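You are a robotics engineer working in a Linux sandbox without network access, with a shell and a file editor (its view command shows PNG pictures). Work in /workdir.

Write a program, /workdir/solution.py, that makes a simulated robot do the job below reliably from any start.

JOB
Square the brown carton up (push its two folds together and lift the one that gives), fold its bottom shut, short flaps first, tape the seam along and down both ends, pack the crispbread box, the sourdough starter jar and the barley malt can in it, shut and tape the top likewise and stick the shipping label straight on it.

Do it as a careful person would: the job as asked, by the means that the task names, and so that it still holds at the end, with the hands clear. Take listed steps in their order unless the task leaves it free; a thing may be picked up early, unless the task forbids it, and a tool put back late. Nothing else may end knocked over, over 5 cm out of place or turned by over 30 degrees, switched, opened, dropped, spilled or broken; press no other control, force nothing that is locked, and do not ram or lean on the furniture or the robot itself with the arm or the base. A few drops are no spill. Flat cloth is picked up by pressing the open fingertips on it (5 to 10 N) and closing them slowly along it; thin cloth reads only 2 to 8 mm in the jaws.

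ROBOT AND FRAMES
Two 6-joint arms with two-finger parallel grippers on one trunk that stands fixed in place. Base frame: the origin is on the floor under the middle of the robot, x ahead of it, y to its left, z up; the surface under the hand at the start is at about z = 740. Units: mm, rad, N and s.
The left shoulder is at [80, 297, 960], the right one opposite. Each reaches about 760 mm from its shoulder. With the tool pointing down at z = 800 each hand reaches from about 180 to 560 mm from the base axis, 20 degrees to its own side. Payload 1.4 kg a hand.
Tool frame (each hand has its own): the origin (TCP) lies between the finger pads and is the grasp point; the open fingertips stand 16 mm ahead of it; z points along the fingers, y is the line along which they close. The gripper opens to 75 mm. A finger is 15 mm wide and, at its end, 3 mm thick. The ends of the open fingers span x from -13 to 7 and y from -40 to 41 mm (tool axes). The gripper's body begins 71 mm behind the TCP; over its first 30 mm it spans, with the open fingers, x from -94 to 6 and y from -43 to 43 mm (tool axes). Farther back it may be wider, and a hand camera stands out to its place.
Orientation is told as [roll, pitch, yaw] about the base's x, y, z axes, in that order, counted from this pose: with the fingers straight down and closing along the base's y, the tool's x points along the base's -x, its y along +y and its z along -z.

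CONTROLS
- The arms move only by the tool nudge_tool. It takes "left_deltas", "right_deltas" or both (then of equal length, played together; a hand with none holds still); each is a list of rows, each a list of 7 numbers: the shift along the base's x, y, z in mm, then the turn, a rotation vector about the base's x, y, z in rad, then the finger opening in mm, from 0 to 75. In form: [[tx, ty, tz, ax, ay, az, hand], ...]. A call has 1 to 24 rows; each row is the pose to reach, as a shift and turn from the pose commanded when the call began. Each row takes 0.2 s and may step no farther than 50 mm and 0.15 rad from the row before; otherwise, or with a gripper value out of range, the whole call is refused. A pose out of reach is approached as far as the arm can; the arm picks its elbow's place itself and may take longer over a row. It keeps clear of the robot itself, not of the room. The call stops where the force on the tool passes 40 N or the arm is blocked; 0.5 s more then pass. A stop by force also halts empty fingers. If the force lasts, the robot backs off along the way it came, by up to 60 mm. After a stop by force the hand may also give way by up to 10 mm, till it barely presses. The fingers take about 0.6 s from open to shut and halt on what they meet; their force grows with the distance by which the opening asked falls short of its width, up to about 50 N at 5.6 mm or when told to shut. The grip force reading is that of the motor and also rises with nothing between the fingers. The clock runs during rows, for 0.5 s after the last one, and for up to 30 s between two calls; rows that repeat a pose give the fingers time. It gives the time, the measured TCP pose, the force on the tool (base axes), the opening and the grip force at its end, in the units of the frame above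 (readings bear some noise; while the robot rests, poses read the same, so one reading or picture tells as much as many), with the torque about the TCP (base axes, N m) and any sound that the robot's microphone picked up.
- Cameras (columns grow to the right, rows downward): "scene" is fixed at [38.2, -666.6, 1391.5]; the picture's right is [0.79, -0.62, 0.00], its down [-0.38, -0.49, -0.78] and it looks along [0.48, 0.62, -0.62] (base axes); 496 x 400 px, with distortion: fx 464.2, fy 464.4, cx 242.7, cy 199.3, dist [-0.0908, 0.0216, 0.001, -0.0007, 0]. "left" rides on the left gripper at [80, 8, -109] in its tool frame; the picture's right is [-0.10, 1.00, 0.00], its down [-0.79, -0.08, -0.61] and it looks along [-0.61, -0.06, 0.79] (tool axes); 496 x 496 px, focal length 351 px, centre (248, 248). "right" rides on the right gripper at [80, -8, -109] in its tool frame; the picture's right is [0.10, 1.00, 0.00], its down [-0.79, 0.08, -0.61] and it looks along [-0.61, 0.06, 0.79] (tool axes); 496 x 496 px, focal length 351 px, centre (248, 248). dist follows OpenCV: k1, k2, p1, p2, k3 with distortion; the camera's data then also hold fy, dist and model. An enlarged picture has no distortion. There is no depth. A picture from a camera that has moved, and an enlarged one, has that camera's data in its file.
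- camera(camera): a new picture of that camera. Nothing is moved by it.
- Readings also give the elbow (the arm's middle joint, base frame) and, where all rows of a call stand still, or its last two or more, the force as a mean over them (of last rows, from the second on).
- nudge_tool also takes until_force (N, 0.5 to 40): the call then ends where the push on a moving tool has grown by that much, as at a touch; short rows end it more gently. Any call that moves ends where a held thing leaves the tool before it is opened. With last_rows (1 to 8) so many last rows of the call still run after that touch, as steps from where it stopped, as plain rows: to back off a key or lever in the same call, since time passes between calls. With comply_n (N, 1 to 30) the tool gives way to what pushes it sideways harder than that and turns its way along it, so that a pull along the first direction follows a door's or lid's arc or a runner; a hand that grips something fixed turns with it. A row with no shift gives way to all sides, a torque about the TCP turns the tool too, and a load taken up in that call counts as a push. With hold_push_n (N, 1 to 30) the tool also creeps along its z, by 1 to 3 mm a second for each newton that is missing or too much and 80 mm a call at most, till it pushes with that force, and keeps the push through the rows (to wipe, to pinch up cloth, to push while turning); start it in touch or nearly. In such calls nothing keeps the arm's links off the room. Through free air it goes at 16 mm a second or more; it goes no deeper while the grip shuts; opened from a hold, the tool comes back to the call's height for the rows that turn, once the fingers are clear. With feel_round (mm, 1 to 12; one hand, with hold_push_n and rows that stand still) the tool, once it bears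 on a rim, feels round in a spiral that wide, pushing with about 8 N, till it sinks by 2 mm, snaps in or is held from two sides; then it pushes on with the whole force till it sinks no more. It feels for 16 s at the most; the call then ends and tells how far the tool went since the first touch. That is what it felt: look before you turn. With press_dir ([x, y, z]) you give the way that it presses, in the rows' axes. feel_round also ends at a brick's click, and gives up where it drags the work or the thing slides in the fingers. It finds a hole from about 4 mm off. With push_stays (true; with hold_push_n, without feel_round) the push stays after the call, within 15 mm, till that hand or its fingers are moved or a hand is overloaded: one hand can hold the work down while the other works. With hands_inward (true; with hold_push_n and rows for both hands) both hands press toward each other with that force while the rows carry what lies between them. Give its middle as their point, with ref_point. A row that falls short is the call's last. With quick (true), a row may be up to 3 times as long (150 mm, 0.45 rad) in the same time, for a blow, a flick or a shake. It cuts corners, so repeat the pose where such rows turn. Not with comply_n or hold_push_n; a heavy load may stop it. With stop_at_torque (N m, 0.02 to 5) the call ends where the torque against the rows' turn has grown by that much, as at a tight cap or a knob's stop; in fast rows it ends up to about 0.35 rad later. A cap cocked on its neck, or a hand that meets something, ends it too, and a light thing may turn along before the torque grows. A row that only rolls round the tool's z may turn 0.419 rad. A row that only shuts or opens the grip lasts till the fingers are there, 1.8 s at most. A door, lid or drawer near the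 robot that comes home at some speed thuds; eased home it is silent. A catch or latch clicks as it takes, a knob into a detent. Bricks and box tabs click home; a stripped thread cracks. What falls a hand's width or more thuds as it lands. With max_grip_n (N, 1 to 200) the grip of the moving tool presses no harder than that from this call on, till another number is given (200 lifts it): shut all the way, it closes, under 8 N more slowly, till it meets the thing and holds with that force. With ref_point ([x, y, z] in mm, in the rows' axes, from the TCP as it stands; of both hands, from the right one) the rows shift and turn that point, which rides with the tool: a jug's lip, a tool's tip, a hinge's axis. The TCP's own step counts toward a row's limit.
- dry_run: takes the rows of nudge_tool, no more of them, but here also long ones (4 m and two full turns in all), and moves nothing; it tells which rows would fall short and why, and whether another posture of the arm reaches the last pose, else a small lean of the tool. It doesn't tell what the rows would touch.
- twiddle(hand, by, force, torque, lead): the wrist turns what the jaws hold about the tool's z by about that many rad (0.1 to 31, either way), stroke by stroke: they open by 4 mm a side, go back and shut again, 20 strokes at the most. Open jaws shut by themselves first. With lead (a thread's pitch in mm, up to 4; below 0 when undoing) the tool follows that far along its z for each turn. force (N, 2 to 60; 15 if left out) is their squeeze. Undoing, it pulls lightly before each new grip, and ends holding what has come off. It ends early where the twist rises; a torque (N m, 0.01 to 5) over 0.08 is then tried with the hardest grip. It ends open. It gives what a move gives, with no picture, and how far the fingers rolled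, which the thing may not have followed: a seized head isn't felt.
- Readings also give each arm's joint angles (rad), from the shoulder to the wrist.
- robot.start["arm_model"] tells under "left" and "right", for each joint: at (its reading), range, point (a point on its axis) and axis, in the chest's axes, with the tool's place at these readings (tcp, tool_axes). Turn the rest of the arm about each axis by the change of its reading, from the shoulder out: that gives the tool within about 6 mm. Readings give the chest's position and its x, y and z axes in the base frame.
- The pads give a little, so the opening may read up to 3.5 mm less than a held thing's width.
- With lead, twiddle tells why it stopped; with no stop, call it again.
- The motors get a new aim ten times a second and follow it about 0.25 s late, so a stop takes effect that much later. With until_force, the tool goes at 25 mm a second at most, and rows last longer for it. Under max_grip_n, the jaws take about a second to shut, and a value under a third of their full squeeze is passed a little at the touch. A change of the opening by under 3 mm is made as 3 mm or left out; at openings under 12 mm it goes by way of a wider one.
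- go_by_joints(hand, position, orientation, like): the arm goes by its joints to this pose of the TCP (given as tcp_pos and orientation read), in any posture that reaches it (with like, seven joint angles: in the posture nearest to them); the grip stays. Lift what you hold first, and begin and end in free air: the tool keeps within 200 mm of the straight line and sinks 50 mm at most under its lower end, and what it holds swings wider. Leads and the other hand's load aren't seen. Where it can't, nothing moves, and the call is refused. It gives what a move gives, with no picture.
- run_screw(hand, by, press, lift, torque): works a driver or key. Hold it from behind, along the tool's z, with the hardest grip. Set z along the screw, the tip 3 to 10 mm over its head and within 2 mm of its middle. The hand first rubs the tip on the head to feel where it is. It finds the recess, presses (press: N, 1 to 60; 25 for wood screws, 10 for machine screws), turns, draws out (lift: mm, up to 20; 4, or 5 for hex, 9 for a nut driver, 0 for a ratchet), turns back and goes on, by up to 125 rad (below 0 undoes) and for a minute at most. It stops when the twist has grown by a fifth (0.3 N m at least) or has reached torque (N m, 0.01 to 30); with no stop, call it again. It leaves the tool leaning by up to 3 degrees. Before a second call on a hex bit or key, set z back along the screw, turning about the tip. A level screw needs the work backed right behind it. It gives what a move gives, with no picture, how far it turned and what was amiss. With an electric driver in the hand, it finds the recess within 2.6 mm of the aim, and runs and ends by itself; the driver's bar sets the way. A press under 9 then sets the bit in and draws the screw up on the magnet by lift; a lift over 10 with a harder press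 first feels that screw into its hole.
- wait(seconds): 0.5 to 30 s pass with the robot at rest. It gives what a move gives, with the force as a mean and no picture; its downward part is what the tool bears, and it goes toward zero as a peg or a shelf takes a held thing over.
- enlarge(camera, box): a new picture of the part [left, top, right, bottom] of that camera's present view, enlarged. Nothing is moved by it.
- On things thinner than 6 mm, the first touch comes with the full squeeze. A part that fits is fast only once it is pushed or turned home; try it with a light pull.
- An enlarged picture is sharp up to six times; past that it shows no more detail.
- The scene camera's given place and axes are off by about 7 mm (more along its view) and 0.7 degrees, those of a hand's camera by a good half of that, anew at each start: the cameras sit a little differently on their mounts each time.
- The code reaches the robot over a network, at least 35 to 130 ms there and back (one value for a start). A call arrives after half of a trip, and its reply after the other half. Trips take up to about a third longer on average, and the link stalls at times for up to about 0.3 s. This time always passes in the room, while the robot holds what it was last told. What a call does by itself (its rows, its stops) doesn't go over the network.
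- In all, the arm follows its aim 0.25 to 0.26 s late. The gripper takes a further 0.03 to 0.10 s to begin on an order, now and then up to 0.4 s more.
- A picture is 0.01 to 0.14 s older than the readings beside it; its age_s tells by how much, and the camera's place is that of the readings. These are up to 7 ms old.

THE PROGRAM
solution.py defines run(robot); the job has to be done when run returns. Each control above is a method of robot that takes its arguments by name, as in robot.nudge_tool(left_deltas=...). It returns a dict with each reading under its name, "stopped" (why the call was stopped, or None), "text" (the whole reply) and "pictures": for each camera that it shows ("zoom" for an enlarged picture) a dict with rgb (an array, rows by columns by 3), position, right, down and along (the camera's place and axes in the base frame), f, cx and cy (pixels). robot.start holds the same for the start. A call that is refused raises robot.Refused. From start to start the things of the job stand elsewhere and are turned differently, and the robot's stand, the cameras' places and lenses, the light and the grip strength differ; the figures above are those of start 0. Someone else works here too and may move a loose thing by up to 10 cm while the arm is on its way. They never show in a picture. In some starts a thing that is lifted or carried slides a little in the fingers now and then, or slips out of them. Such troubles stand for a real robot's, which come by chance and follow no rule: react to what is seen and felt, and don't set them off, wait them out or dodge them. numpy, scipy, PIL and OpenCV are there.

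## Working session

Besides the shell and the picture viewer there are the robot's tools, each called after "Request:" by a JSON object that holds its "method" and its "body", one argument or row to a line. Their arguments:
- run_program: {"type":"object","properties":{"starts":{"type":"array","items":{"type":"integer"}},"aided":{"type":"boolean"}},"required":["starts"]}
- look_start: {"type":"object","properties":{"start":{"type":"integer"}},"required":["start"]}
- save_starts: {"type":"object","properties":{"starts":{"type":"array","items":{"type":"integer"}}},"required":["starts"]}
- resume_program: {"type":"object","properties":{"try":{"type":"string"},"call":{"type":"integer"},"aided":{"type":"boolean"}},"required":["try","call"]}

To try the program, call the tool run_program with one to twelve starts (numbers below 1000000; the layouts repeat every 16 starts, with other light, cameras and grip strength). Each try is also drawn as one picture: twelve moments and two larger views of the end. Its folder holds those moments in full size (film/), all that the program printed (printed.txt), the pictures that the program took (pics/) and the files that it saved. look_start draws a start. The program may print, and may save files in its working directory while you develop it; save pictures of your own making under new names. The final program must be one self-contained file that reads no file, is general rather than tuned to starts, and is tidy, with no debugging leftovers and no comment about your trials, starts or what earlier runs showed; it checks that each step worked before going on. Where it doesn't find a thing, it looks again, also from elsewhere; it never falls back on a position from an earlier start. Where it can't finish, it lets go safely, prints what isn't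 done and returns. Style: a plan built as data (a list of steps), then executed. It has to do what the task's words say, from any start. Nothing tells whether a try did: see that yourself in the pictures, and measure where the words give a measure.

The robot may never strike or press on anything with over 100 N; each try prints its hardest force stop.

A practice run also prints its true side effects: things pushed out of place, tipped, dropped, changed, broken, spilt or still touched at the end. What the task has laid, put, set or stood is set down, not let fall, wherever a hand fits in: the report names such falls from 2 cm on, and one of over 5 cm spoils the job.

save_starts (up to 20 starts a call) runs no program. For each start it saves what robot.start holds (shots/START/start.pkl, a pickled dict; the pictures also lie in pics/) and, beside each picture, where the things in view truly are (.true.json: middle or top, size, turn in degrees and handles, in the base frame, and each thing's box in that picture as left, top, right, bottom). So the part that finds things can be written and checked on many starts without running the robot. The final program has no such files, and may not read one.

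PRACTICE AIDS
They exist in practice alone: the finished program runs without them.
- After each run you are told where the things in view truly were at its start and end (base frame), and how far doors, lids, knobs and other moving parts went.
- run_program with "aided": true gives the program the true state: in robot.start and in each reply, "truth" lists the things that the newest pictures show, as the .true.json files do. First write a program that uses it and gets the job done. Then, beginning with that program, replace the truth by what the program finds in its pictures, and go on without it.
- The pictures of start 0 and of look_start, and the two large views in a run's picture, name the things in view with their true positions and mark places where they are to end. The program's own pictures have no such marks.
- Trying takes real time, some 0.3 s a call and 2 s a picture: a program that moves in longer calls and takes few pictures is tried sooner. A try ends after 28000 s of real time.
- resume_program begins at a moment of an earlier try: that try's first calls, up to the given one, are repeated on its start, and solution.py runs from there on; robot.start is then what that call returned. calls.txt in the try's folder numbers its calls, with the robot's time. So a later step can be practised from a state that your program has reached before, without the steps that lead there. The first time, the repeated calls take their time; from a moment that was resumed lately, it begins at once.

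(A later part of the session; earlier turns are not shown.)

```bash
cd /workdir; ls -R runs/002_start13; head -c 2500 runs/002_start13/printed.txt; echo; cat runs/002_start13/calls.txt; tail -c 6000 runs/002_start13/printed.txt | head -c 1800
```

```text
runs/002_start13:
calls.txt
film
film.png
pics
printed.txt
solution.py

runs/002_start13/film:
00_0s.png
01_0s.png
02_0s.png
03_0s.png
04_0s.png
05_0s.png
06_2s.png
07_2s.png
08_2s.png
09_2s.png
10_2s.png
11_2s.png

runs/002_start13/pics:
000_left.json
000_left.png
000_right.json
000_right.png
000_scene.json
000_scene.png
001_zoom.json
001_zoom.png
002_zoom.json
002_zoom.png
003_zoom.json
003_zoom.png
004_zoom.json
004_zoom.png
005_zoom.json
005_zoom.png
006_zoom.json
006_zoom.png
/workdir/runs/002_start13 ['.link', 'solution.py', 'printed.txt', 'pics']
['Refused', 'start']
1.99 times; it has an f, cx and cy of its own
{'position': array([ 100.9,  143.9, 1705.5]), 'right': array([-0.3758, -0.9267,  0.    ]), 'down': array([-0.8757,  0.3551, -0.3272]), 'along': array([ 0.3033, -0.123 , -0.9449]), 'f': 842.6, 'cx': 460.8, 'cy': 424.4, 'age_s': 0.097} (394, 496, 3)
clock: 2.3
left_tcp_pos: [335.8, 265.1, 973.8]
left_orientation: [-0.016, -0.012, -0.005]
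left_wrist_force: [-0.1, 0.0, 0.3]
left_torque: [-0.02, -0.01, -0.02]
left_finger_gap: 75.1
left_gripper_force: 0.1
left_joint angles: [0.101, 0.176, 0.0, 1.656, 1.297, 1.555, 0.096]
left_elbow: [126.1, 292.9, 1220.0]
right_tcp_pos: [269.5, -242.6, 973.8]
right_orientation: [-0.014, 0.01, -0.011]
right_wrist_force: [4.1, 1.0, 1.5]
right_torque: [-0.04, 0.01, -0.08]
right_finger_gap: 75.1
right_gripper_force: 0.1
right_joint angles: [0.229, -0.035, 0.0, 1.887, 1.304, 1.581, 0.239]
right_elbow: [71.1, -297.0, 1223.9]
right joints allow a turn about the tool's z of: [1.92, -2.443]
chest position: [-0.1, 0.2, 960.0]
chest axes: [[1.0, 0.0, 0.0], [0.0, 1.0, 0.0], [0.0, 0.0, 1.0]]
dict_keys(['stopped', 'text', 'clock', 'left_tcp_pos', 'left_orientation', 'left_wrist_force', 'left_torque', 'left_finger_gap', 'left_gripper_force', 'left_joint angles', 'left_elbow', 'right_tcp_pos', 'right_orientation', 'right_wrist_force', 'right_torque', 'right_finger_gap', 'right_gripper_force', 'right_joint angles', 'right_elbow', "right joints allow a turn about the tool's z of", 'chest position', 'chest axes', 'truth', 'pictures']) dict_keys([])
[{'name': 'brown carton', 'centre': [389.0, 123.0, 742.0], 'size': [220.0, 101.0, 4.0], 'yaw': -76.0, 'tilt': 0, 'foot_top_z': [740.0, 743.0]}, {'name': 'crispbread box', 'centre': [329.0, 316.0, 773.0], 'size': [110.0, 48.0, 66.0], 'yaw': 159.0, 'tilt': 0, 'foot_top_z': [740.0, 806.0]}, {'name': 'brown carton inside', 'top': [345.0, 113.0, 818.0], 'size': [208.0, 138.0], 'yaw': -76.0}, {'name': 'sourdough starter jar', 'centre': [301.0, -286.0, 776.0], 'size': [54.0, 54.0, 72.0], 'yaw': -79.0, 'tilt': 0, 'foot_top_z': [740.0, 812.0]}, {'name': 'barley malt can', 'centre': [341.0, -203.0, 775.0], 'size': [52.0, 52.0, 70.0], 'yaw': -29.0, 'tilt': 0,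 'foot_top_z': [740.0, 810.0]}, {'name': 'shipping label', 'centre': [489.0, 364.0, 815.0], 'size': [76.0, 114.0, 0.0], 'yaw': -119.0, 'tilt': 0, 'foot_top_z': [814.0, 816.0]}, {'name': 'brown carton left wall', 'centre':
1 0.1 s enlarge
2 0.1 s enlarge
3 0.2 s enlarge
4 0.2 s enlarge
5 0.3 s enlarge
6 0.4 s enlarge
7 2.3 s nudge_tool
8 2.4 s dry_run
0, 316.0, 773.0], 'size': [110.0, 48.0, 66.0], 'yaw': 159.0, 'tilt': 0, 'foot_top_z': [740.0, 806.0]}, {'name': 'brown carton inside', 'top': [345.0, 113.0, 818.0], 'size': [208.0, 138.0], 'yaw': -76.0}, {'name': 'sourdough starter jar', 'centre': [301.0, -286.0, 776.0], 'size': [54.0, 54.0, 72.0], 'yaw': -79.0, 'tilt': 0, 'foot_top_z': [740.0, 812.0]}, {'name': 'barley malt can', 'centre': [341.0, -203.0, 775.0], 'size': [52.0, 52.0, 70.0], 'yaw': -29.0, 'tilt': 0, 'foot_top_z': [740.0, 810.0]}, {'name': 'shipping label', 'centre': [489.0, 364.0, 815.0], 'size': [76.0, 114.0, 0.0], 'yaw': -119.0, 'tilt': 0, 'foot_top_z': [814.0, 816.0]}, {'name': 'brown carton left wall', 'centre': [380.0, 157.0, 748.0], 'moves': 'turns', 'axis': [-0.97, -0.24, 0.0], 'pivot': [398.0, 85.0, 749.0], 'now': 2.0, 'shut_open': [90.0, 0.0]}, {'name': 'brown carton left bottom flap', 'centre': [298.0, 137.0, 748.0], 'handles': [[275.0, 106.0, 749.0]], 'moves': 'turns', 'axis': [0.24, -0.97, 0.03], 'pivot': [335.0, 146.0, 748.0], 'now': 0.0, 'shut_open': [90.0, 0.0]}, {'name': 'brown carton left top flap', 'centre': [463.0, 178.0, 748.0], 'handles': [[491.0, 185.0, 748.0]], 'moves': 'turns', 'axis': [-0.24, 0.97, -0.03], 'pivot': [425.0, 169.0, 748.0], 'now': 0.0, 'shut_open': [90.0, 0.0]}, {'name': 'label feeder', 'centre': [511.0, 352.0, 777.0], 'size': [120.0, 118.0, 75.0], 'yaw': -119.0, 'tilt': 0, 'foot_top_z': [740.0, 815.0]}, {'name': 'brown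 carton front bottom flap', 'centre': [303.0, 102.0, 742.0], 'handles': [[265.0, 129.0, 742.0]], 'moves': 'turns', 'axis': [-0.24, 0.97, 0.0], 'pivot': [340.0, 111.0, 742.0], 'now': 0.0, 'shut_open': [90.0, 0.0]}, {'name': 'brown carton front top flap', 'centre': [475.0, 145.0, 742.0], 'handles': [[504.0, 152.0, 742.0]], 'moves': 'turns', 'axis': [0.
```

```bash
cd /workdir; python3 -c "
from PIL import Image
import glob
fs=sorted(glob.glob('runs/002_start13/pics/*zoom.png'))
W=Image.new('RGB',(496*3,400*2))
for i,f in enumerate(fs): W.paste(Image.open(f),(496*(i%3),400*(i//3)))
W.save('tmp/a.png')
"; grep -o "{'stopped.*'truth'" runs/002_start13/printed.txt | head -c 2500
```

```text
{'stopped': None, 'text': 'right hand would fall short: row 1, 2 (row 1: joint 4 at its end (1 is at the shoulder); short by 114.0 mm and 0.0 rad; no clear posture reaches the last pose from here)', 'right hand would fall short': 'row 1, 2 (row 1: joint 4 at its end (1 is at the shoulder); short by 114.0 mm and 0.0 rad; no clear posture reaches the last pose from here)', 'truth'
```

View /workdir/tmp/a.png

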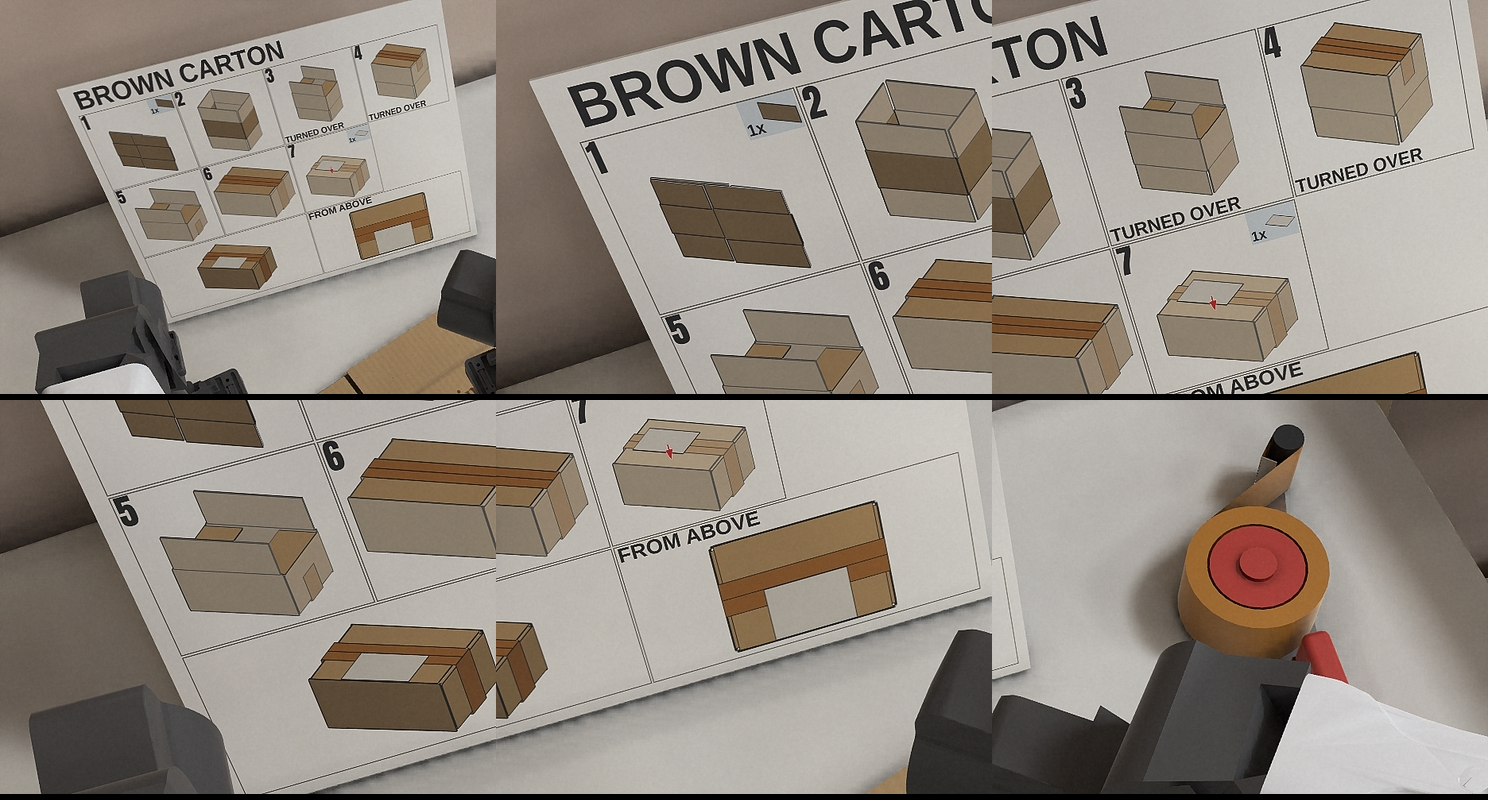

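View /workdir/runs/002_start13/film.png

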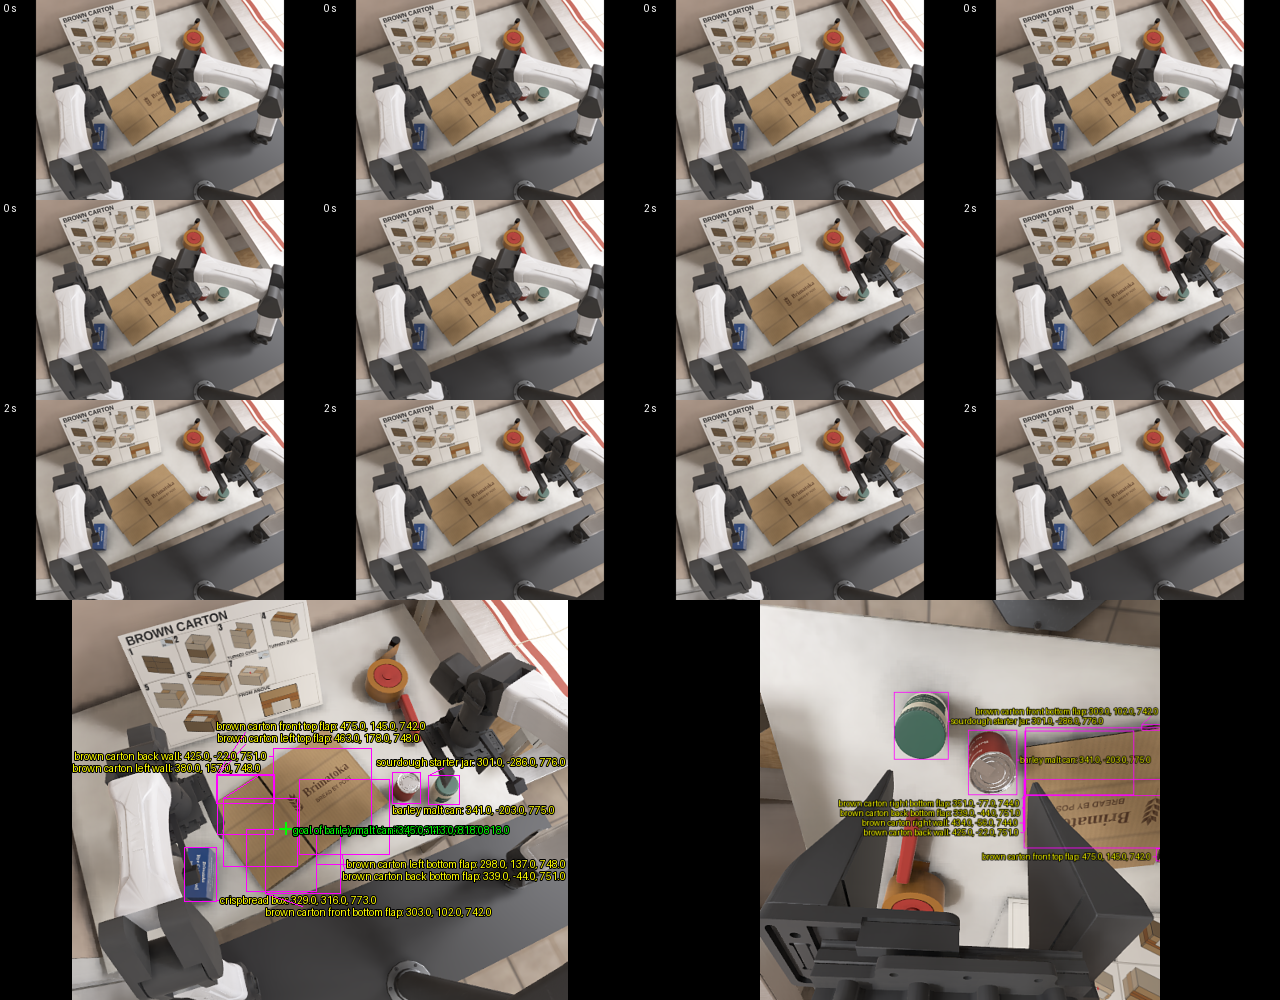

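```bash
cd /workdir; python3 -c "
import pickle,numpy as np
np.set_printoptions(precision=2,suppress=True,linewidth=160)
from scipy.spatial.transform import Rotation as Ro
for i in range(0,16,3):
    s=pickle.load(open(f'shots/{i}/start.pkl','rb'))
    for side in ['left','right']:
        m=s['arm_model'][side]
        # bring to reference posture
        ref=np.array([0,0,0,np.pi/2,np.pi/2,np.pi/2,0])
        R=np.eye(3);t=np.zeros(3);pts=[];axs=[]
        for j in range(7):
            if j==2: continue
            p=np.array(m['point'][j]);a=np.array(m['axis'][j]);a/=np.linalg.norm(a)
            pts.append(R@p+t);axs.append(R@a)
            Q=Ro.from_rotvec(a*(ref[j]-m['at'][j])).as_matrix()
            t=R@(p-Q@p)+t;R=R@Q
        if i in(0,):
            print(side);print(np.c_[pts,axs]);print((R@np.array(m['tool_axes']).T).T)
        print(i,side,R@m['tcp']+t, s['chest position'], s['chest axes'][0], s[side+'_tcp_pos'])
for i in range(16):
    s=pickle.load(open(f'shots/{i}/start.pkl','rb'))
    p=s['pictures']['scene'];print(i,p['position'],p['along'],p['f'],p['rgb'].shape, s['left_tcp_pos'],s['right_tcp_pos'])
"; python3 -c "import mujoco" ; python3 -c "import matplotlib; print(matplotlib.__version__)"; which gcc g++ cc; pip list 2>/dev/null | head -30
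```

```text
left
[[ 60.   300.   -40.9    0.     0.    -1.  ]
 [ 80.   299.99  -0.     0.     1.     0.  ]
 [ 80.03 299.99 264.06   0.     1.     0.  ]
 [324.98 299.93 323.97   0.     1.     0.  ]
 [364.55 299.99 250.02   1.    -0.     0.  ]
 [325.04 299.99 214.66  -0.    -0.     1.  ]]
[[-1. -0. -0.]
 [-0.  1.  0.]
 [ 0.  0. -1.]]
0 left [281.02 300.04  83.69] [0.1, -0.1, 960.0] [1.0, 0.0004, 0.0] [362.1, 252.9, 974.1]
right
[[  60.   -300.    -40.9     0.      0.      1.  ]
 [  80.   -299.95    0.     -0.      1.      0.  ]
 [  79.98 -299.94  263.96   -0.      1.      0.  ]
 [ 324.98 -299.92  323.98   -0.      1.      0.  ]
 [ 364.47 -299.98  249.97   -1.     -0.     -0.  ]
 [ 324.97 -299.99  214.66    0.     -0.     -1.  ]]
[[-1. -0. -0.]
 [-0.  1. -0.]
 [ 0. -0. -1.]]
0 right [ 280.98 -300.01   83.67] [0.1, -0.1, 960.0] [1.0, 0.0004, 0.0] [318.1, -101.0, 975.8]
3 left [280.95 299.94  83.72] [-0.1, 0.0, 960.0] [1.0, 0.0, 0.0] [301.7, 151.0, 995.5]
3 right [ 281.08 -300.02   83.75] [-0.1, 0.0, 960.0] [1.0, 0.0, 0.0] [265.4, -74.3, 1017.2]
6 left [280.97 299.94  83.72] [0.0, 0.0, 960.1] [1.0, 0.0, 0.0] [269.9, 52.4, 974.0]
6 right [ 280.96 -300.     83.72] [0.0, 0.0, 960.1] [1.0, 0.0, 0.0] [324.6, -224.1, 974.2]
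9 left [281.01 300.05  83.69] [-0.1, -0.1, 960.1] [1.0, 0.0004, 0.0] [304.9, 145.3, 996.3]
9 right [ 281.01 -299.97   83.64] [-0.1, -0.1, 960.1] [1.0, 0.0004, 0.0] [267.0, -68.3, 972.7]
12 left [280.94 300.    83.72] [-0.0, 0.1, 959.9] [1.0, 0.0, 0.0] [318.4, 106.3, 975.7]
12 right [ 281.07 -299.98   83.73] [-0.0, 0.1, 959.9] [1.0, 0.0, 0.0] [254.7, -92.8, 1024.6]
15 left [280.99 299.97  83.68] [-0.0, -0.0, 960.0] [1.0, 0.0004, 0.0] [329.7, 280.6, 1005.8]
15 right [ 280.99 -299.97   83.68] [-0.0, -0.0, 960.0] [1.0, 0.0004, 0.0] [269.4, -30.9, 974.6]
0 [  38.2 -666.6 1391.5] [ 0.48  0.62 -0.62] 464.2 (400, 496, 3) [362.1, 252.9, 974.1] [318.1, -101.0, 975.8]
1 [ 236.1 -625.3 1577.6] [ 0.18  0.58 -0.79] 351.8 (400, 496, 3) [308.2, 254.4, 973.5] [267.1, -62.8, 999.6]
2 [ 174.5 -528.3 1632. ] [ 0.23  0.44 -0.87] 373.1 (400, 496, 3) [301.5, 150.8, 974.1] [267.3, -456.0, 971.9]
3 [ -37.8 -626.2 1346.1] [ 0.51  0.64 -0.57] 449.4 (400, 496, 3) [301.7, 151.0, 995.5] [265.4, -74.3, 1017.2]
4 [ 106.4 -525.2 1601.1] [ 0.33  0.45 -0.83] 372.8 (400, 496, 3) [289.8, 173.3, 1029.6] [269.1, -65.1, 973.2]
5 [  19.6 -652.1 1228.3] [ 0.41  0.8  -0.44] 435.6 (400, 496, 3) [290.4, 166.1, 1028.4] [320.1, -100.7, 975.3]
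6 [ 526.  -677.7 1499.8] [-0.05  0.63 -0.77] 421.6 (400, 496, 3) [269.9, 52.4, 974.0] [324.6, -224.1, 974.2]
7 [ 332.1 -785.  1459.8] [ 0.11  0.71 -0.7 ] 405.7 (400, 496, 3) [311.4, 126.6, 1003.8] [301.9, -136.5, 998.6]
8 [ 135.7  -90.1 2094.6] [ 0.23  0.15 -0.96] 488.7 (400, 496, 3) [317.6, 236.2, 974.1] [268.9, -52.5, 1004.0]
9 [ 199.9 -530.1 1578. ] [ 0.34  0.45 -0.83] 379.9 (400, 496, 3) [304.9, 145.3, 996.3] [267.0, -68.3, 972.7]
10 [ 413.2 -590.6 1458.9] [ 0.15  0.68 -0.72] 401.0 (400, 496, 3) [292.3, 163.9, 974.6] [268.8, -23.6, 976.9]
11 [   9.6 -370.6 1667.7] [ 0.41  0.48 -0.78] 478.0 (400, 496, 3) [233.7, 495.1, 998.9] [282.9, -429.6, 970.3]
12 [ 221.9 -674.1 1518.6] [ 0.25  0.6  -0.76] 367.5 (400, 496, 3) [318.4, 106.3, 975.7] [254.7, -92.8, 1024.6]
13 [ 100.9  143.9 1705.5] [ 0.3  -0.12 -0.94] 424.4 (400, 496, 3) [335.6, 265.0, 973.8] [270.5, -33.0, 974.3]
14 [ 251.  -831.3 1378.9] [ 0.2   0.74 -0.64] 428.7 (400, 496, 3) [269.7, 59.9, 974.2] [351.4, -232.6, 974.6]
15 [ 230.2 -535.8 1621. ] [ 0.22  0.51 -0.83] 370.6 (400, 496, 3) [329.7, 280.6, 1005.8] [269.4, -30.9, 974.6]Traceback (most recent call last):
  File "<string>", line 1, in <module>
    import matplotlib; print(matplotlib.__version__)
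    ^^^^^^^^^^^^^^^^^
ModuleNotFoundError: No module named 'matplotlib'
which: no gcc in (/usr/local/sbin:/usr/local/bin:/usr/sbin:/usr/bin:/sbin:/bin)
which: no g++ in (/usr/local/sbin:/usr/local/bin:/usr/sbin:/usr/bin:/sbin:/bin)
which: no cc in (/usr/local/sbin:/usr/local/bin:/usr/sbin:/usr/bin:/sbin:/bin)
```

```bash
cd /workdir; python3 -c "import mujoco; print(mujoco.__version__)" 2>&1 | tail -1; mkdir -p dev; cat > dev/kin.py <<'EOF'
import math
import numpy as np
from scipy.spatial.transform import Rotation

X, Y, Z = np.eye(3)
DOWN = np.diag([-1.0, 1.0, -1.0])
SIDE = {'left': 1.0, 'right': -1.0}
JOINT_RANGE = np.array([[-2.583, 3.019], [-1.536, 2.059], [0.035, 3.054],
                        [-1.536, 1.536], [0.035, 3.107], [-2.059, 2.059]])
UPPER_ARM, FOREARM, FOREARM_BEND = 264.0, math.hypot(245.0, 60.0), math.atan2(60.0, 245.0)


def vec(*values):
    return np.array(values, float)


def unit(v):
    return np.asarray(v, float) / np.linalg.norm(v)


def turn(axis, angle):
    """Rotation matrix about a unit axis."""
    x, y, z = axis
    c, s = math.cos(angle), math.sin(angle)
    k = 1.0 - c
    return np.array([[c + x * x * k, x * y * k - z * s, x * z * k + y * s],
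                     [x * y * k + z * s, c + y * y * k, y * z * k - x * s],
                     [x * z * k - y * s, y * z * k + x * s, c + z * z * k]])


def rotvec(matrix):
    return Rotation.from_matrix(matrix).as_rotvec()


def from_rotvec(v):
    angle = math.sqrt(v[0] * v[0] + v[1] * v[1] + v[2] * v[2])
    return turn(np.asarray(v) / angle, angle) if angle > 1e-12 else np.eye(3)


def wrap(angle):
    return (angle + math.pi) % (2 * math.pi) - math.pi


class Pose:
    """A place p and axes R (as columns) in some frame."""

    def __init__(self, p=(0, 0, 0), R=None):
        self.p = np.array(p, float)
        self.R = np.eye(3) if R is None else np.array(R, float)

    def __mul__(self, other):
        return Pose(self.p + self.R @ other.p, self.R @ other.R)

    def __call__(self, points):
        return np.asarray(points, float) @ self.R.T + self.p

    def inv(self):
        return Pose(-self.R.T @ self.p, self.R.T)

    def shifted(self, shift):
        return Pose(self.p + shift, self.R)

    def turned(self, axis, angle, about=None):
        q = turn(axis, angle)
        about = self.p if about is None else np.asarray(about, float)
        return Pose(about + q @ (self.p - about), q @ self.R)

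    def toward(self, other, share):
        return Pose(self.p + share * (other.p - self.p),
                    from_rotvec(share * rotvec(other.R @ self.R.T)) @ self.R)


def tool_axes(along, back):
    """Tool axes with z along the fingers and x (the camera's side) as near to `back` as can be."""
    z = unit(along)
    x = unit(np.asarray(back, float) - z * np.dot(back, z))
    return np.column_stack([x, np.cross(z, x), z])


def arm_frames(hand, q):
    """Shoulder, elbow, two wrist points and the tool pose at the six joint angles q."""
    s = SIDE[hand]
    plane = turn(Z, -s * q[0])
    shoulder = vec(60, 300 * s, 960) + plane @ vec(20, 0, 0)
    upper = plane @ turn(Y, q[1])
    elbow = shoulder + upper @ vec(0, 0, UPPER_ARM)
    fore = upper @ turn(Y, q[2] - math.pi / 2)
    wrist = elbow + fore @ vec(245, 0, 60)
    link = fore @ turn(Y, q[3] - math.pi / 2)
    centre = wrist + link @ vec(0, 0, -74)
    axes = link @ turn(X, s * (q[4] - math.pi / 2)) @ turn(Z, s * q[5]) @ DOWN
    return shoulder, elbow, wrist, centre, Pose(centre + axes @ vec(44, 0, 166.3), axes)


def joints_for(hand, pose):
    """Six joint angles (elbow up) for a tool pose, and the least room (rad) to a joint's end."""
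    s = SIDE[hand]
    centre = pose.p - pose.R @ vec(44, 0, 166.3) - vec(60, 300 * s, 960)
    heading = math.atan2(centre[1], centre[0])
    local = turn(Z, -heading) @ pose.R
    sideways = math.asin(max(-1.0, min(1.0, local[1, 2])))
    pitch = math.atan2(-local[0, 2], -local[2, 2])
    rest = (turn(Y, pitch) @ turn(X, sideways)).T @ local @ DOWN
    roll = math.atan2(rest[1, 0], rest[0, 0])
    out = math.hypot(centre[0], centre[1]) - 20 + 74 * math.sin(pitch)
    up = centre[2] + 74 * math.cos(pitch)
    span = math.hypot(out, up)
    cosine = (span ** 2 - UPPER_ARM ** 2 - FOREARM ** 2) / (2 * UPPER_ARM * FOREARM)
    bend = math.acos(max(-1.0, min(1.0, cosine)))
    shoulder = math.atan2(out, up) - math.atan2(FOREARM * math.sin(bend), UPPER_ARM + FOREARM * math.cos(bend))
    elbow = bend + FOREARM_BEND
    q = vec(-s * heading, shoulder, elbow, wrap(pitch + math.pi - shoulder - elbow),
            math.pi / 2 + s * sideways, s * roll)
    room = min(np.min(q - JOINT_RANGE[:, 0]), np.min(JOINT_RANGE[:, 1] - q), bend - 0.15)
    return q, (room if cosine < 1 else -0.15 - (cosine - 1))
EOF
cat > tmp/t.py <<'EOF'
import sys; sys.path.insert(0,'dev')
from kin import *
import pickle
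np.set_printoptions(precision=3,suppress=True,linewidth=160)
for i in range(0,16,5):
    s=pickle.load(open(f'shots/{i}/start.pkl','rb'))
    for h in SIDE:
        q=np.delete(s[h+'_joint angles'],2)
        f=arm_frames(h,q)
        R=Rotation.from_euler('xyz',s[h+'_orientation']).as_matrix()@DOWN
        P=Pose(s[h+'_tcp_pos'],R)
        print(h,f[-1].p-P.p,rotvec(f[-1].R@R.T),joints_for(h,P)[0]-q)
rng=np.random.default_rng(0)
for h in SIDE:
  for k in range(3):
    q=vec(.2,.5,1.5,0,1.57,0)+rng.uniform(-1,1,6)*[1,.5,.8,1.2,1.2,2]
    print(joints_for(h,arm_frames(h,q)[-1])[0]-q)
# reach table
for lean in (0,20,45,70,90):
    print('lean',lean)
    for z in (760,800,850,900,950,1000,1050,1100):
        rs=[r for r in range(100,800,10) if joints_for('left',Pose((60+r,300,z),turn(Y,-np.radians(lean))@DOWN))[1]>0.03]
        print('  ',z,(rs[0],rs[-1]) if rs else None)
EOF
python3 tmp/t.py
```

```text
3.10.0
left [ 0.35  -0.204  0.42 ] [ 0.    -0.002  0.   ] [-0.001  0.001  0.001  0.001 -0.    -0.001]
right [ 0.228 -0.362  0.124] [ 0.001  0.    -0.001] [ 0.002  0.001 -0.     0.     0.001  0.001]
left [ 0.162 -0.463  0.428] [-0.001 -0.001 -0.   ] [-0.001 -0.     0.002 -0.    -0.    -0.001]
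right [-0.064 -0.301  0.106] [ 0.    -0.001  0.001] [ 0.     0.002 -0.002  0.001 -0.     0.001]
left [ 0.387 -0.123  0.011] [-0.001 -0.001  0.   ] [0.    0.    0.    0.001 0.001 0.   ]
right [0.331 0.11  0.165] [ 0.001 -0.     0.   ] [ 0.001 -0.     0.001  0.     0.001  0.001]
left [ 0.281 -0.731  0.389] [-0.001 -0.001 -0.002] [-0.002 -0.     0.002 -0.     0.    -0.   ]
right [ 0.065 -0.104 -0.316] [-0.001  0.     0.   ] [ 0.    -0.001 -0.     0.    -0.     0.   ]
[ 0.  0. -0.  0.  0. -0.]
[-0.  0. -0.  0.  0.  0.]
[ 0. -0.  0.  0. -0.  0.]
[-0. -0.  0. -0.  0. -0.]
[ 0.  0.  0. -0.  0.  0.]
[ 0. -0.  0. -0.  0.  0.]
lean 0
   760 (100, 480)
   800 (100, 480)
   850 (100, 470)
   900 (100, 450)
   950 (100, 410)
   1000 (110, 340)
   1050 None
   1100 None
lean 20
   760 (150, 570)
   800 (110, 560)
   850 (100, 550)
   900 (100, 540)
   950 (100, 520)
   1000 (100, 490)
   1050 (120, 440)
   1100 (210, 340)
lean 45
   760 (260, 670)
   800 (250, 670)
   850 (140, 660)
   900 (120, 650)
   950 (100, 630)
   1000 (100, 610)
   1050 (100, 580)
   1100 (100, 540)
lean 70
   760 (420, 730)
   800 (380, 740)
   850 (330, 740)
   900 (300, 740)
   950 (210, 730)
   1000 (180, 710)
   1050 (150, 690)
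   1100 (150, 670)
lean 90
   760 (590, 750)
   800 (570, 760)
   850 (540, 770)
   900 (480, 770)
   950 (350, 770)
   1000 (300, 760)
   1050 (230, 750)
   1100 (190, 740)
```

```bash
cd /workdir; cat > dev/rig0.py <<'EOF'
from kin import *
import json, pickle, time, cv2
np.set_printoptions(precision=2, suppress=True, linewidth=170)
HANDS = ('left', 'right')

def down(yaw=0.0, lean=0.0, side=0.0):
    """deg. yaw about z; lean: fingers swing toward the heading (+x at yaw 0); side: fingers swing to +y"""
    return turn(Z, math.radians(yaw)) @ turn(Y, -math.radians(lean)) @ turn(X, math.radians(side)) @ DOWN

class Rig:
    def __init__(self, robot, state=None):
        self.robot = robot
        self.last = robot.start
        self.truth = {}
        self.note(robot.start)
        self.cmd = {h: self.pose(h) for h in HANDS}
        self.gap = {h: float(np.clip(robot.start[h + '_finger_gap'], 0, 75)) for h in HANDS}
        self.n = 0
        self.log = []
        if state:
            for h in HANDS:
                self.cmd[h] = Pose(*state['cmd'][h]); self.gap[h] = state['gap'][h]
    def note(self, r):
        if 'left_tcp_pos' in r: self.last = r
        self.seen = set()
        for t in r.get('truth', []) or []:
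            self.truth[t['name'].replace('brown carton ', '')] = t; self.seen.add(t['name'].replace('brown carton ', ''))
    def call(self, name, **kw):
        r = getattr(self.robot, name)(**kw)
        self.n += 1
        self.note(r)
        return r
    def save(self):
        self.log.append(dict(n=self.n, cmd={h: (self.cmd[h].p, self.cmd[h].R) for h in HANDS}, gap=dict(self.gap), truth=dict(self.truth),
             last={k: v for k, v in self.last.items() if k != 'pictures'}))
        pickle.dump(self.log, open('state.pkl', 'wb'))
    def pose(self, h):
        return Pose(self.last[h + '_tcp_pos'], Rotation.from_euler('xyz', self.last[h + '_orientation']).as_matrix() @ DOWN)
    def force(self, h): return np.array(self.last[h + '_wrist_force'])
    def move(self, left=None, right=None, step=40.0, rot=0.13, gap=None, hold=0, **kw):
        paths = {h: (p if isinstance(p, list) else [p]) for h, p in (('left', left), ('right', right)) if p is not None}
        for h, g in (gap or {}).items():
            self.gap[h] = g
            paths.setdefault(h, [self.cmd[h]])
        n = max(len(p) for p in paths.values())
        for h in paths: paths[h] = paths[h] + [paths[h][-1]] * (n - len(paths[h]))
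        rows = {h: [] for h in paths}
        prev = {h: self.cmd[h] for h in paths}
        for i in range(n):
            k = max(1, max(math.ceil(max(np.linalg.norm(paths[h][i].p - prev[h].p) / step, np.linalg.norm(rotvec(paths[h][i].R @ prev[h].R.T)) / rot) - 1e-6) for h in paths))
            for h in paths:
                rows[h] += [prev[h].toward(paths[h][i], (j + 1) / k) for j in range(k)]
                prev[h] = paths[h][i]
        for h in rows:
            rows[h] += [rows[h][-1]] * hold
            room = min(joints_for(h, p)[1] for p in rows[h])
            if room < 0: print('  !! out of reach', h, round(room, 3))
        total = len(next(iter(rows.values())))
        for a in range(0, total, 24):
            args = {}
            for h in rows:
                args[h + '_deltas'] = [[*map(float, p.p - self.cmd[h].p), *map(float, rotvec(p.R @ self.cmd[h].R.T)), float(self.gap[h])] for p in rows[h][a:a + 24]]
            r = self.call('nudge_tool', **args, **kw)
            if r['stopped']:
                print('  stopped:', r['stopped'])
                for h in rows: self.cmd[h] = self.pose(h)
                self.save()
                return r
            for h in rows: self.cmd[h] = rows[h][a:a + 24][-1]
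            self.save()
        return r
    def grip(self, h, g, hold=3, **kw):
        return self.move(gap={h: g}, hold=hold, **kw)
    def joints(self, h, pose):
        q = joints_for(h, pose)[0]
        r = self.call('go_by_joints', hand=h, position=list(map(float, pose.p)), orientation=list(map(float, Rotation.from_matrix(pose.R @ DOWN).as_euler('xyz'))), like=list(map(float, np.insert(q, 2, 0))))
        self.cmd[h] = pose if not r['stopped'] else self.pose(h)
        if r['stopped']: print('  stopped:', r['stopped'])
        self.save()
        return r
    def pic(self, cam):
        r = self.call('camera', camera=cam); self.save()
        return r['pictures'][cam]
    def zoom(self, cam, point, size):
        p = self.robot.start['pictures'].get(cam) if cam == 'scene' else None
        if cam == 'scene':
            p = p or self.scene
            d = np.asarray(point, float) - p['position']; z = d @ p['along']
            u, v = p['cx'] + p['f'] * (d @ p['right']) / z, p['cy'] + p['f'] * (d @ p['down']) / z
            s = size / 2 * p['f'] / z; W, H = 496, 400
        else:
            u, v = point; s = size / 2; W = H = 496
        box = [int(max(0, u - s)), int(max(0, v - s)), int(min(W, u + s)), int(min(H, v + s))]
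        r = self.call('enlarge', camera=cam, box=box); self.save()
        return r['pictures']['zoom']
    def show(self, tag='', hands=HANDS):
        for h in hands:
            m = self.pose(h)
            print(f"[{self.n}] t={self.last['clock']:.1f} {tag} {h[0]} p={m.p} e={m.p - self.cmd[h].p} eR={np.degrees(rotvec(m.R @ self.cmd[h].R.T))} F={self.force(h)} T={np.array(self.last[h + '_torque'])} gap={self.last[h + '_finger_gap']}/{self.last[h + '_gripper_force']}")
        for k in self.last:
            if 'sound' in k or 'hear' in k: print('   ', k, self.last[k])
    def box(self, tag=''):
        t = self.truth
        s = ' '.join(f"{''.join(w[0] for w in k.split())}={t[k]['now']:.0f}{'' if k in self.seen else '?'}" for k in sorted(t) if 'now' in t[k] and ('flap' in k or 'wall' in k))
        c = t.get('brown carton', {})
        print(f"[{self.n}] {tag} carton {c.get('centre')} yaw {c.get('yaw')} tilt {c.get('tilt')}{'' if 'brown carton' in self.seen else '?'} | {s}")
EOF
cat > dev/mont.py <<'EOF'
#!/usr/bin/env python3
"""mont.py RUN [glob-substring ...] -> tmp/a.png montage of a run's pictures"""
import sys, glob, os, re
from PIL import Image, ImageDraw
a=sys.argv[1:]
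cols=4; scale=1.0; out='tmp/a.png'
opts=[x for x in a if '=' in x]; a=[x for x in a if '=' not in x]
o=dict(x.split('=') for x in opts)
cols=int(o.get('c',4)); scale=float(o.get('s',1)); out=o.get('o',out)
run=sorted(glob.glob('/workdir/runs/*'),key=os.path.getmtime)[-1] if a[0]=='last' else sorted(glob.glob(f'/workdir/runs/{a[0]}*'))[0]
fs=sorted(glob.glob(run+'/'+o.get('d','pics')+'/*.'+o.get('e','png')))
if len(a)>1:
    sel=[]
    for k in a[1:]:
        m=re.fullmatch(r'(\d+)-(\d+)',k)
        sel+=[f for f in fs if (int(m[1])<=int(os.path.basename(f)[:3])<=int(m[2]) if m else k in os.path.basename(f))]
    fs=sel
elif 'd' not in o: fs=[f for f in fs if not os.path.basename(f).startswith('000')]
ims=[Image.open(f).convert('RGB') for f in fs]
w=int(max(i.width for i in ims)*scale); h=int(max(i.height for i in ims)*scale)
cols=min(cols,len(ims))
W=Image.new('RGB',(w*cols,h*((len(ims)+cols-1)//cols)))
for i,(f,im) in enumerate(zip(fs,ims)):
    im=im.resize((int(im.width*scale),int(im.height*scale)),Image.LANCZOS)
    ImageDraw.Draw(im).text((3,3),os.path.basename(f)[:-4],fill=(255,255,0))
    W.paste(im,(w*(i%cols),h*(i//cols)))
W.save('/workdir/'+out); print(run,len(ims),W.size)
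EOF
chmod +x dev/mont.py
cat > solution.py <<'EOF'
import sys; sys.path.insert(0,'/workdir/dev')
from rig0 import *
def look_at(eye, target, up=Z, hand='right'):
    s=SIDE[hand]
    cam=np.column_stack([[-0.10*s,1,0],[-0.79,-0.08*s,-0.61],[-0.61,-0.06*s,0.79]])
    u,_,vt=np.linalg.svd(cam); cam=u@vt
    al=unit(np.array(target,float)-eye); dn=unit(up-al*(al@up)); rt=np.cross(dn,al)
    R=np.column_stack([rt,dn,al])@cam.T
    return Pose(np.array(eye)-R@vec(80,8*s,-109),R)
def run(robot):
    g=Rig(robot); t0=time.time()
    print(g.truth.get('red tape gun'))
    g.show()
    g.move(right=Pose((400,-300,950),down(0,0))); g.show(); 
    print(g.truth.get('red tape gun'))
    g.move(right=Pose((560,-330,900),down(0,10))); g.show(); g.pic('right')
    print(g.truth.get('red tape gun'))
    g.move(right=Pose((560,-330,900),down(0,10)).turned(Y,0.0)); g.show()
    g.pic('scene')
    g.zoom('scene',(600,-330,770),330)
    g.zoom('scene',(700,-330,770),140)
    g.zoom('scene',(540,-330,950),300)
    g.move(right=Pose((600,-200,850),down(-50,20))); g.show(); g.pic('right')
    g.zoom('scene',g.pose('right').p+vec(0,0,50),300)
    g.move(right=Pose((680,-200,850),down(-80,0,45))); g.show(); g.pic('right')
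    g.zoom('scene',g.pose('right').p+vec(0,0,50),300)
    print(time.time()-t0)
EOF
```

```text
(no output)
```

Request:
{"method": "run_program", "body": {
  "starts": [4],
  "aided": true
}}

```text
start 4: the program ran to its end; ended at 10 s after 14 calls; force stops 0; side effects: none; picture: runs/003_start4/film.png
truly, at the start (base frame, mm): crispbread box middle [374.0, 374.0, 773.0], turned -178.0 degrees; brown carton inside top [400.0, 75.0, 818.0], turned -90.0 degrees; sourdough starter jar middle [333.0, -216.0, 776.0], turned -179.0 degrees; barley malt can middle [304.0, -420.0, 775.0], turned 76.0 degrees; shipping label middle [520.0, 345.0, 815.0], turned -90.0 degrees; brown carton back bottom flap middle [356.0, -75.0, 751.0], turned to 0.0 degrees (shut 90.0, open 0.0); brown carton front bottom flap middle [356.0, 75.0, 742.0], turned to 0.0 degrees (shut 90.0, open 0.0); brown carton back wall middle [445.0, -75.0, 751.0], turned to 178.0 degrees (shut 90.0, open 0.0); brown carton left bottom flap middle [360.0, 110.0, 748.0], turned to 0.0 degrees (shut 90.0, open 0.0); brown carton left wall middle [445.0, 110.0, 748.0], turned to 2.0 degrees (shut 90.0, open 0.0); brown carton back top flap middle [534.0, -75.0, 751.0], turned to 0.0 degrees (shut 90.0, open 0.0); brown carton left top flap middle [530.0, 110.0, 748.0], turned to 0.0 degrees (shut 90.0, open 0.0); brown carton front top flap middle [534.0, 75.0, 742.0], turned to 0.0 degrees (shut 90.0, open 0.0); label feeder middle [546.0, 345.0, 777.0], turned -90.0 degrees; bakery door lever middle [139.0, 586.0, 1021.0], turned to -0.0 degrees (shut 0.0, open 40.0)
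truly, at the end (base frame, mm): crispbread box middle [374.0, 374.0, 773.0], turned -178.0 degrees; brown carton inside top [400.0, 75.0, 818.0], turned -90.0 degrees; sourdough starter jar middle [333.0, -216.0, 776.0], turned -179.0 degrees; barley malt can middle [304.0, -420.0, 775.0], turned 76.0 degrees; shipping label middle [520.0, 345.0, 815.0], turned -90.0 degrees; red tape gun middle [589.0, -336.0, 769.0], turned 10.0 degrees; brown carton right top flap middle [530.0, -110.0, 744.0], turned to -0.0 degrees (shut 90.0, open 0.0); brown carton back top flap middle [534.0, -75.0, 751.0], turned to 0.0 degrees (shut 90.0, open 0.0); brown carton back wall middle [445.0, -75.0, 751.0], turned to 178.0 degrees (shut 90.0, open 0.0); carton leaflet middle [824.0, 0.0, 873.0], turned -90.0 degrees; brown carton left bottom flap middle [360.0, 110.0, 748.0], turned to 0.0 degrees (shut 90.0, open 0.0); brown carton back bottom flap middle [356.0, -75.0, 751.0], turned to 0.0 degrees (shut 90.0, open 0.0); brown carton front bottom flap middle [356.0, 75.0, 742.0], turned to 0.0 degrees (shut 90.0, open 0.0); brown carton left wall middle [445.0, 110.0, 748.0], turned to 2.0 degrees (shut 90.0, open 0.0); brown carton left top flap middle [530.0, 110.0, 748.0], turned to 0.0 degrees (shut 90.0, open 0.0); label feeder middle [546.0, 345.0, 777.0], turned -90.0 degrees
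truly, parts that move: brown carton back bottom flap turns from 90 (shut) to 0 (open) degrees: 0 at the start, 0 to 0 on the way, 0 at the end; brown carton front bottom flap turns from 90 (shut) to 0 (open) degrees: 0 at the start, 0 to 0 on the way, 0 at the end; brown carton back wall turns from 90 (shut) to 0 (open) degrees: 178 at the start, 178 to 178 on the way, 178 at the end; brown carton left bottom flap turns from 90 (shut) to 0 (open) degrees: 0 at the start, 0 to 0 on the way, 0 at the end; brown carton left wall turns from 90 (shut) to 0 (open) degrees: 2 at the start, 2 to 2 on the way, 2 at the end; brown carton back top flap turns from 90 (shut) to 0 (open) degrees: 0 at the start, 0 to 0 on the way, 0 at the end; brown carton left top flap turns from 90 (shut) to 0 (open) degrees: 0 at the start, 0 to 0 on the way, 0 at the end; brown carton front top flap turns from 90 (shut) to 0 (open) degrees: 0 at the start, 0 to 0 on the way, 0 at the end
None
[0] t=0.0  l p=[ 289.8  173.3 1029.6] e=[0. 0. 0.] eR=[0. 0. 0.] F=[-0.3  0.9 -0.8] T=[ 0.   -0.01 -0.01] gap=75.0/0.2
[0] t=0.0  r p=[269.1 -65.1 973.2] e=[0. 0. 0.] eR=[0. 0. 0.] F=[-0.6  0.5  0. ] T=[-0.03  0.01  0.04] gap=75.0/0.1
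[1] t=2.0  l p=[ 290.   173.4 1029.6] e=[0.2 0.1 0. ] eR=[-0.06 -0.11 -0.  ] F=[0.6 0.4 0.1] T=[ 0.01 -0.01  0.01] gap=75.0/0.0
[1] t=2.0  r p=[ 393.8 -301.9  951.9] e=[-6.2 -1.9  1.9] eR=[-1.49  0.19 -1.6 ] F=[-5.8  0.5 -1.7] T=[-0.03  0.04 -0.08] gap=75.0/0.0
{'name': 'red tape gun', 'centre': [589.0, -336.0, 769.0], 'size': [307.0, 125.0, 58.0], 'yaw': 10.0, 'tilt': 0, 'foot_top_z': [740.0, 798.0], 'handles': [[500.0, -369.0, 769.0]]}
  !! out of reach right -0.152
[2] t=3.6  l p=[ 290.   173.4 1029.6] e=[0.2 0.1 0. ] eR=[-0.06 -0.11 -0.  ] F=[ 0.1 -0.7  0.2] T=[-0.02  0.03 -0.01] gap=75.0/0.1
[2] t=3.6  r p=[ 568.2 -330.6  906.8] e=[ 8.2 -0.6  6.8] eR=[-1.3  -2.83 -0.55] F=[-4.3  1.4 -0.9] T=[-0.09 -0.05 -0.09] gap=75.0/0.1
{'name': 'red tape gun', 'centre': [589.0, -336.0, 769.0], 'size': [307.0, 125.0, 58.0], 'yaw': 10.0, 'tilt': 0, 'foot_top_z': [740.0, 798.0], 'handles': [[500.0, -369.0, 769.0]]}
  !! out of reach right -0.152
[4] t=4.5  l p=[ 290.   173.4 1029.6] e=[0.2 0.1 0. ] eR=[-0.06 -0.11 -0.  ] F=[-0.7 -0.1  0. ] T=[-0.02  0.    0.  ] gap=75.0/0.1
[4] t=4.5  r p=[ 550.  -329.7  878.2] e=[-10.    0.3 -21.8] eR=[-0.79  4.1  -0.28] F=[ 5.2  0.3 -2.1] T=[-0.07  0.13 -0.04] gap=75.0/0.1
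  !! out of reach right -0.231
[9] t=6.9  l p=[ 290.   173.4 1029.6] e=[0.2 0.1 0. ] eR=[-0.06 -0.11 -0.  ] F=[-0.5  0.8 -1. ] T=[0.   0.03 0.01] gap=75.0/0.2
[9] t=6.9  r p=[ 601.6 -215.6  876.8] e=[  1.6 -15.6  26.8] eR=[ 1.88 -2.37  8.7 ] F=[-2.1 -0.1  1.3] T=[ 0.1  -0.09  0.06] gap=75.0/0.0
  !! out of reach right -0.153
[12] t=9.3  l p=[ 290.   173.4 1029.6] e=[0.2 0.1 0. ] eR=[-0.06 -0.11 -0.  ] F=[ 0.1  0.5 -0.7] T=[0.01 0.   0.  ] gap=75.0/0.0
[12] t=9.3  r p=[ 661.8 -220.7  841.7] e=[-18.2 -20.7  -8.3] eR=[-5.95  0.73  6.61] F=[3.2 1.5 0.5] T=[-0.12  0.1  -0.03] gap=75.0/0.0
20.33907413482666
```

```bash
cd /workdir; dev/mont.py last
```

```text
/workdir/runs/003_start4 9 (1984, 1488)
```

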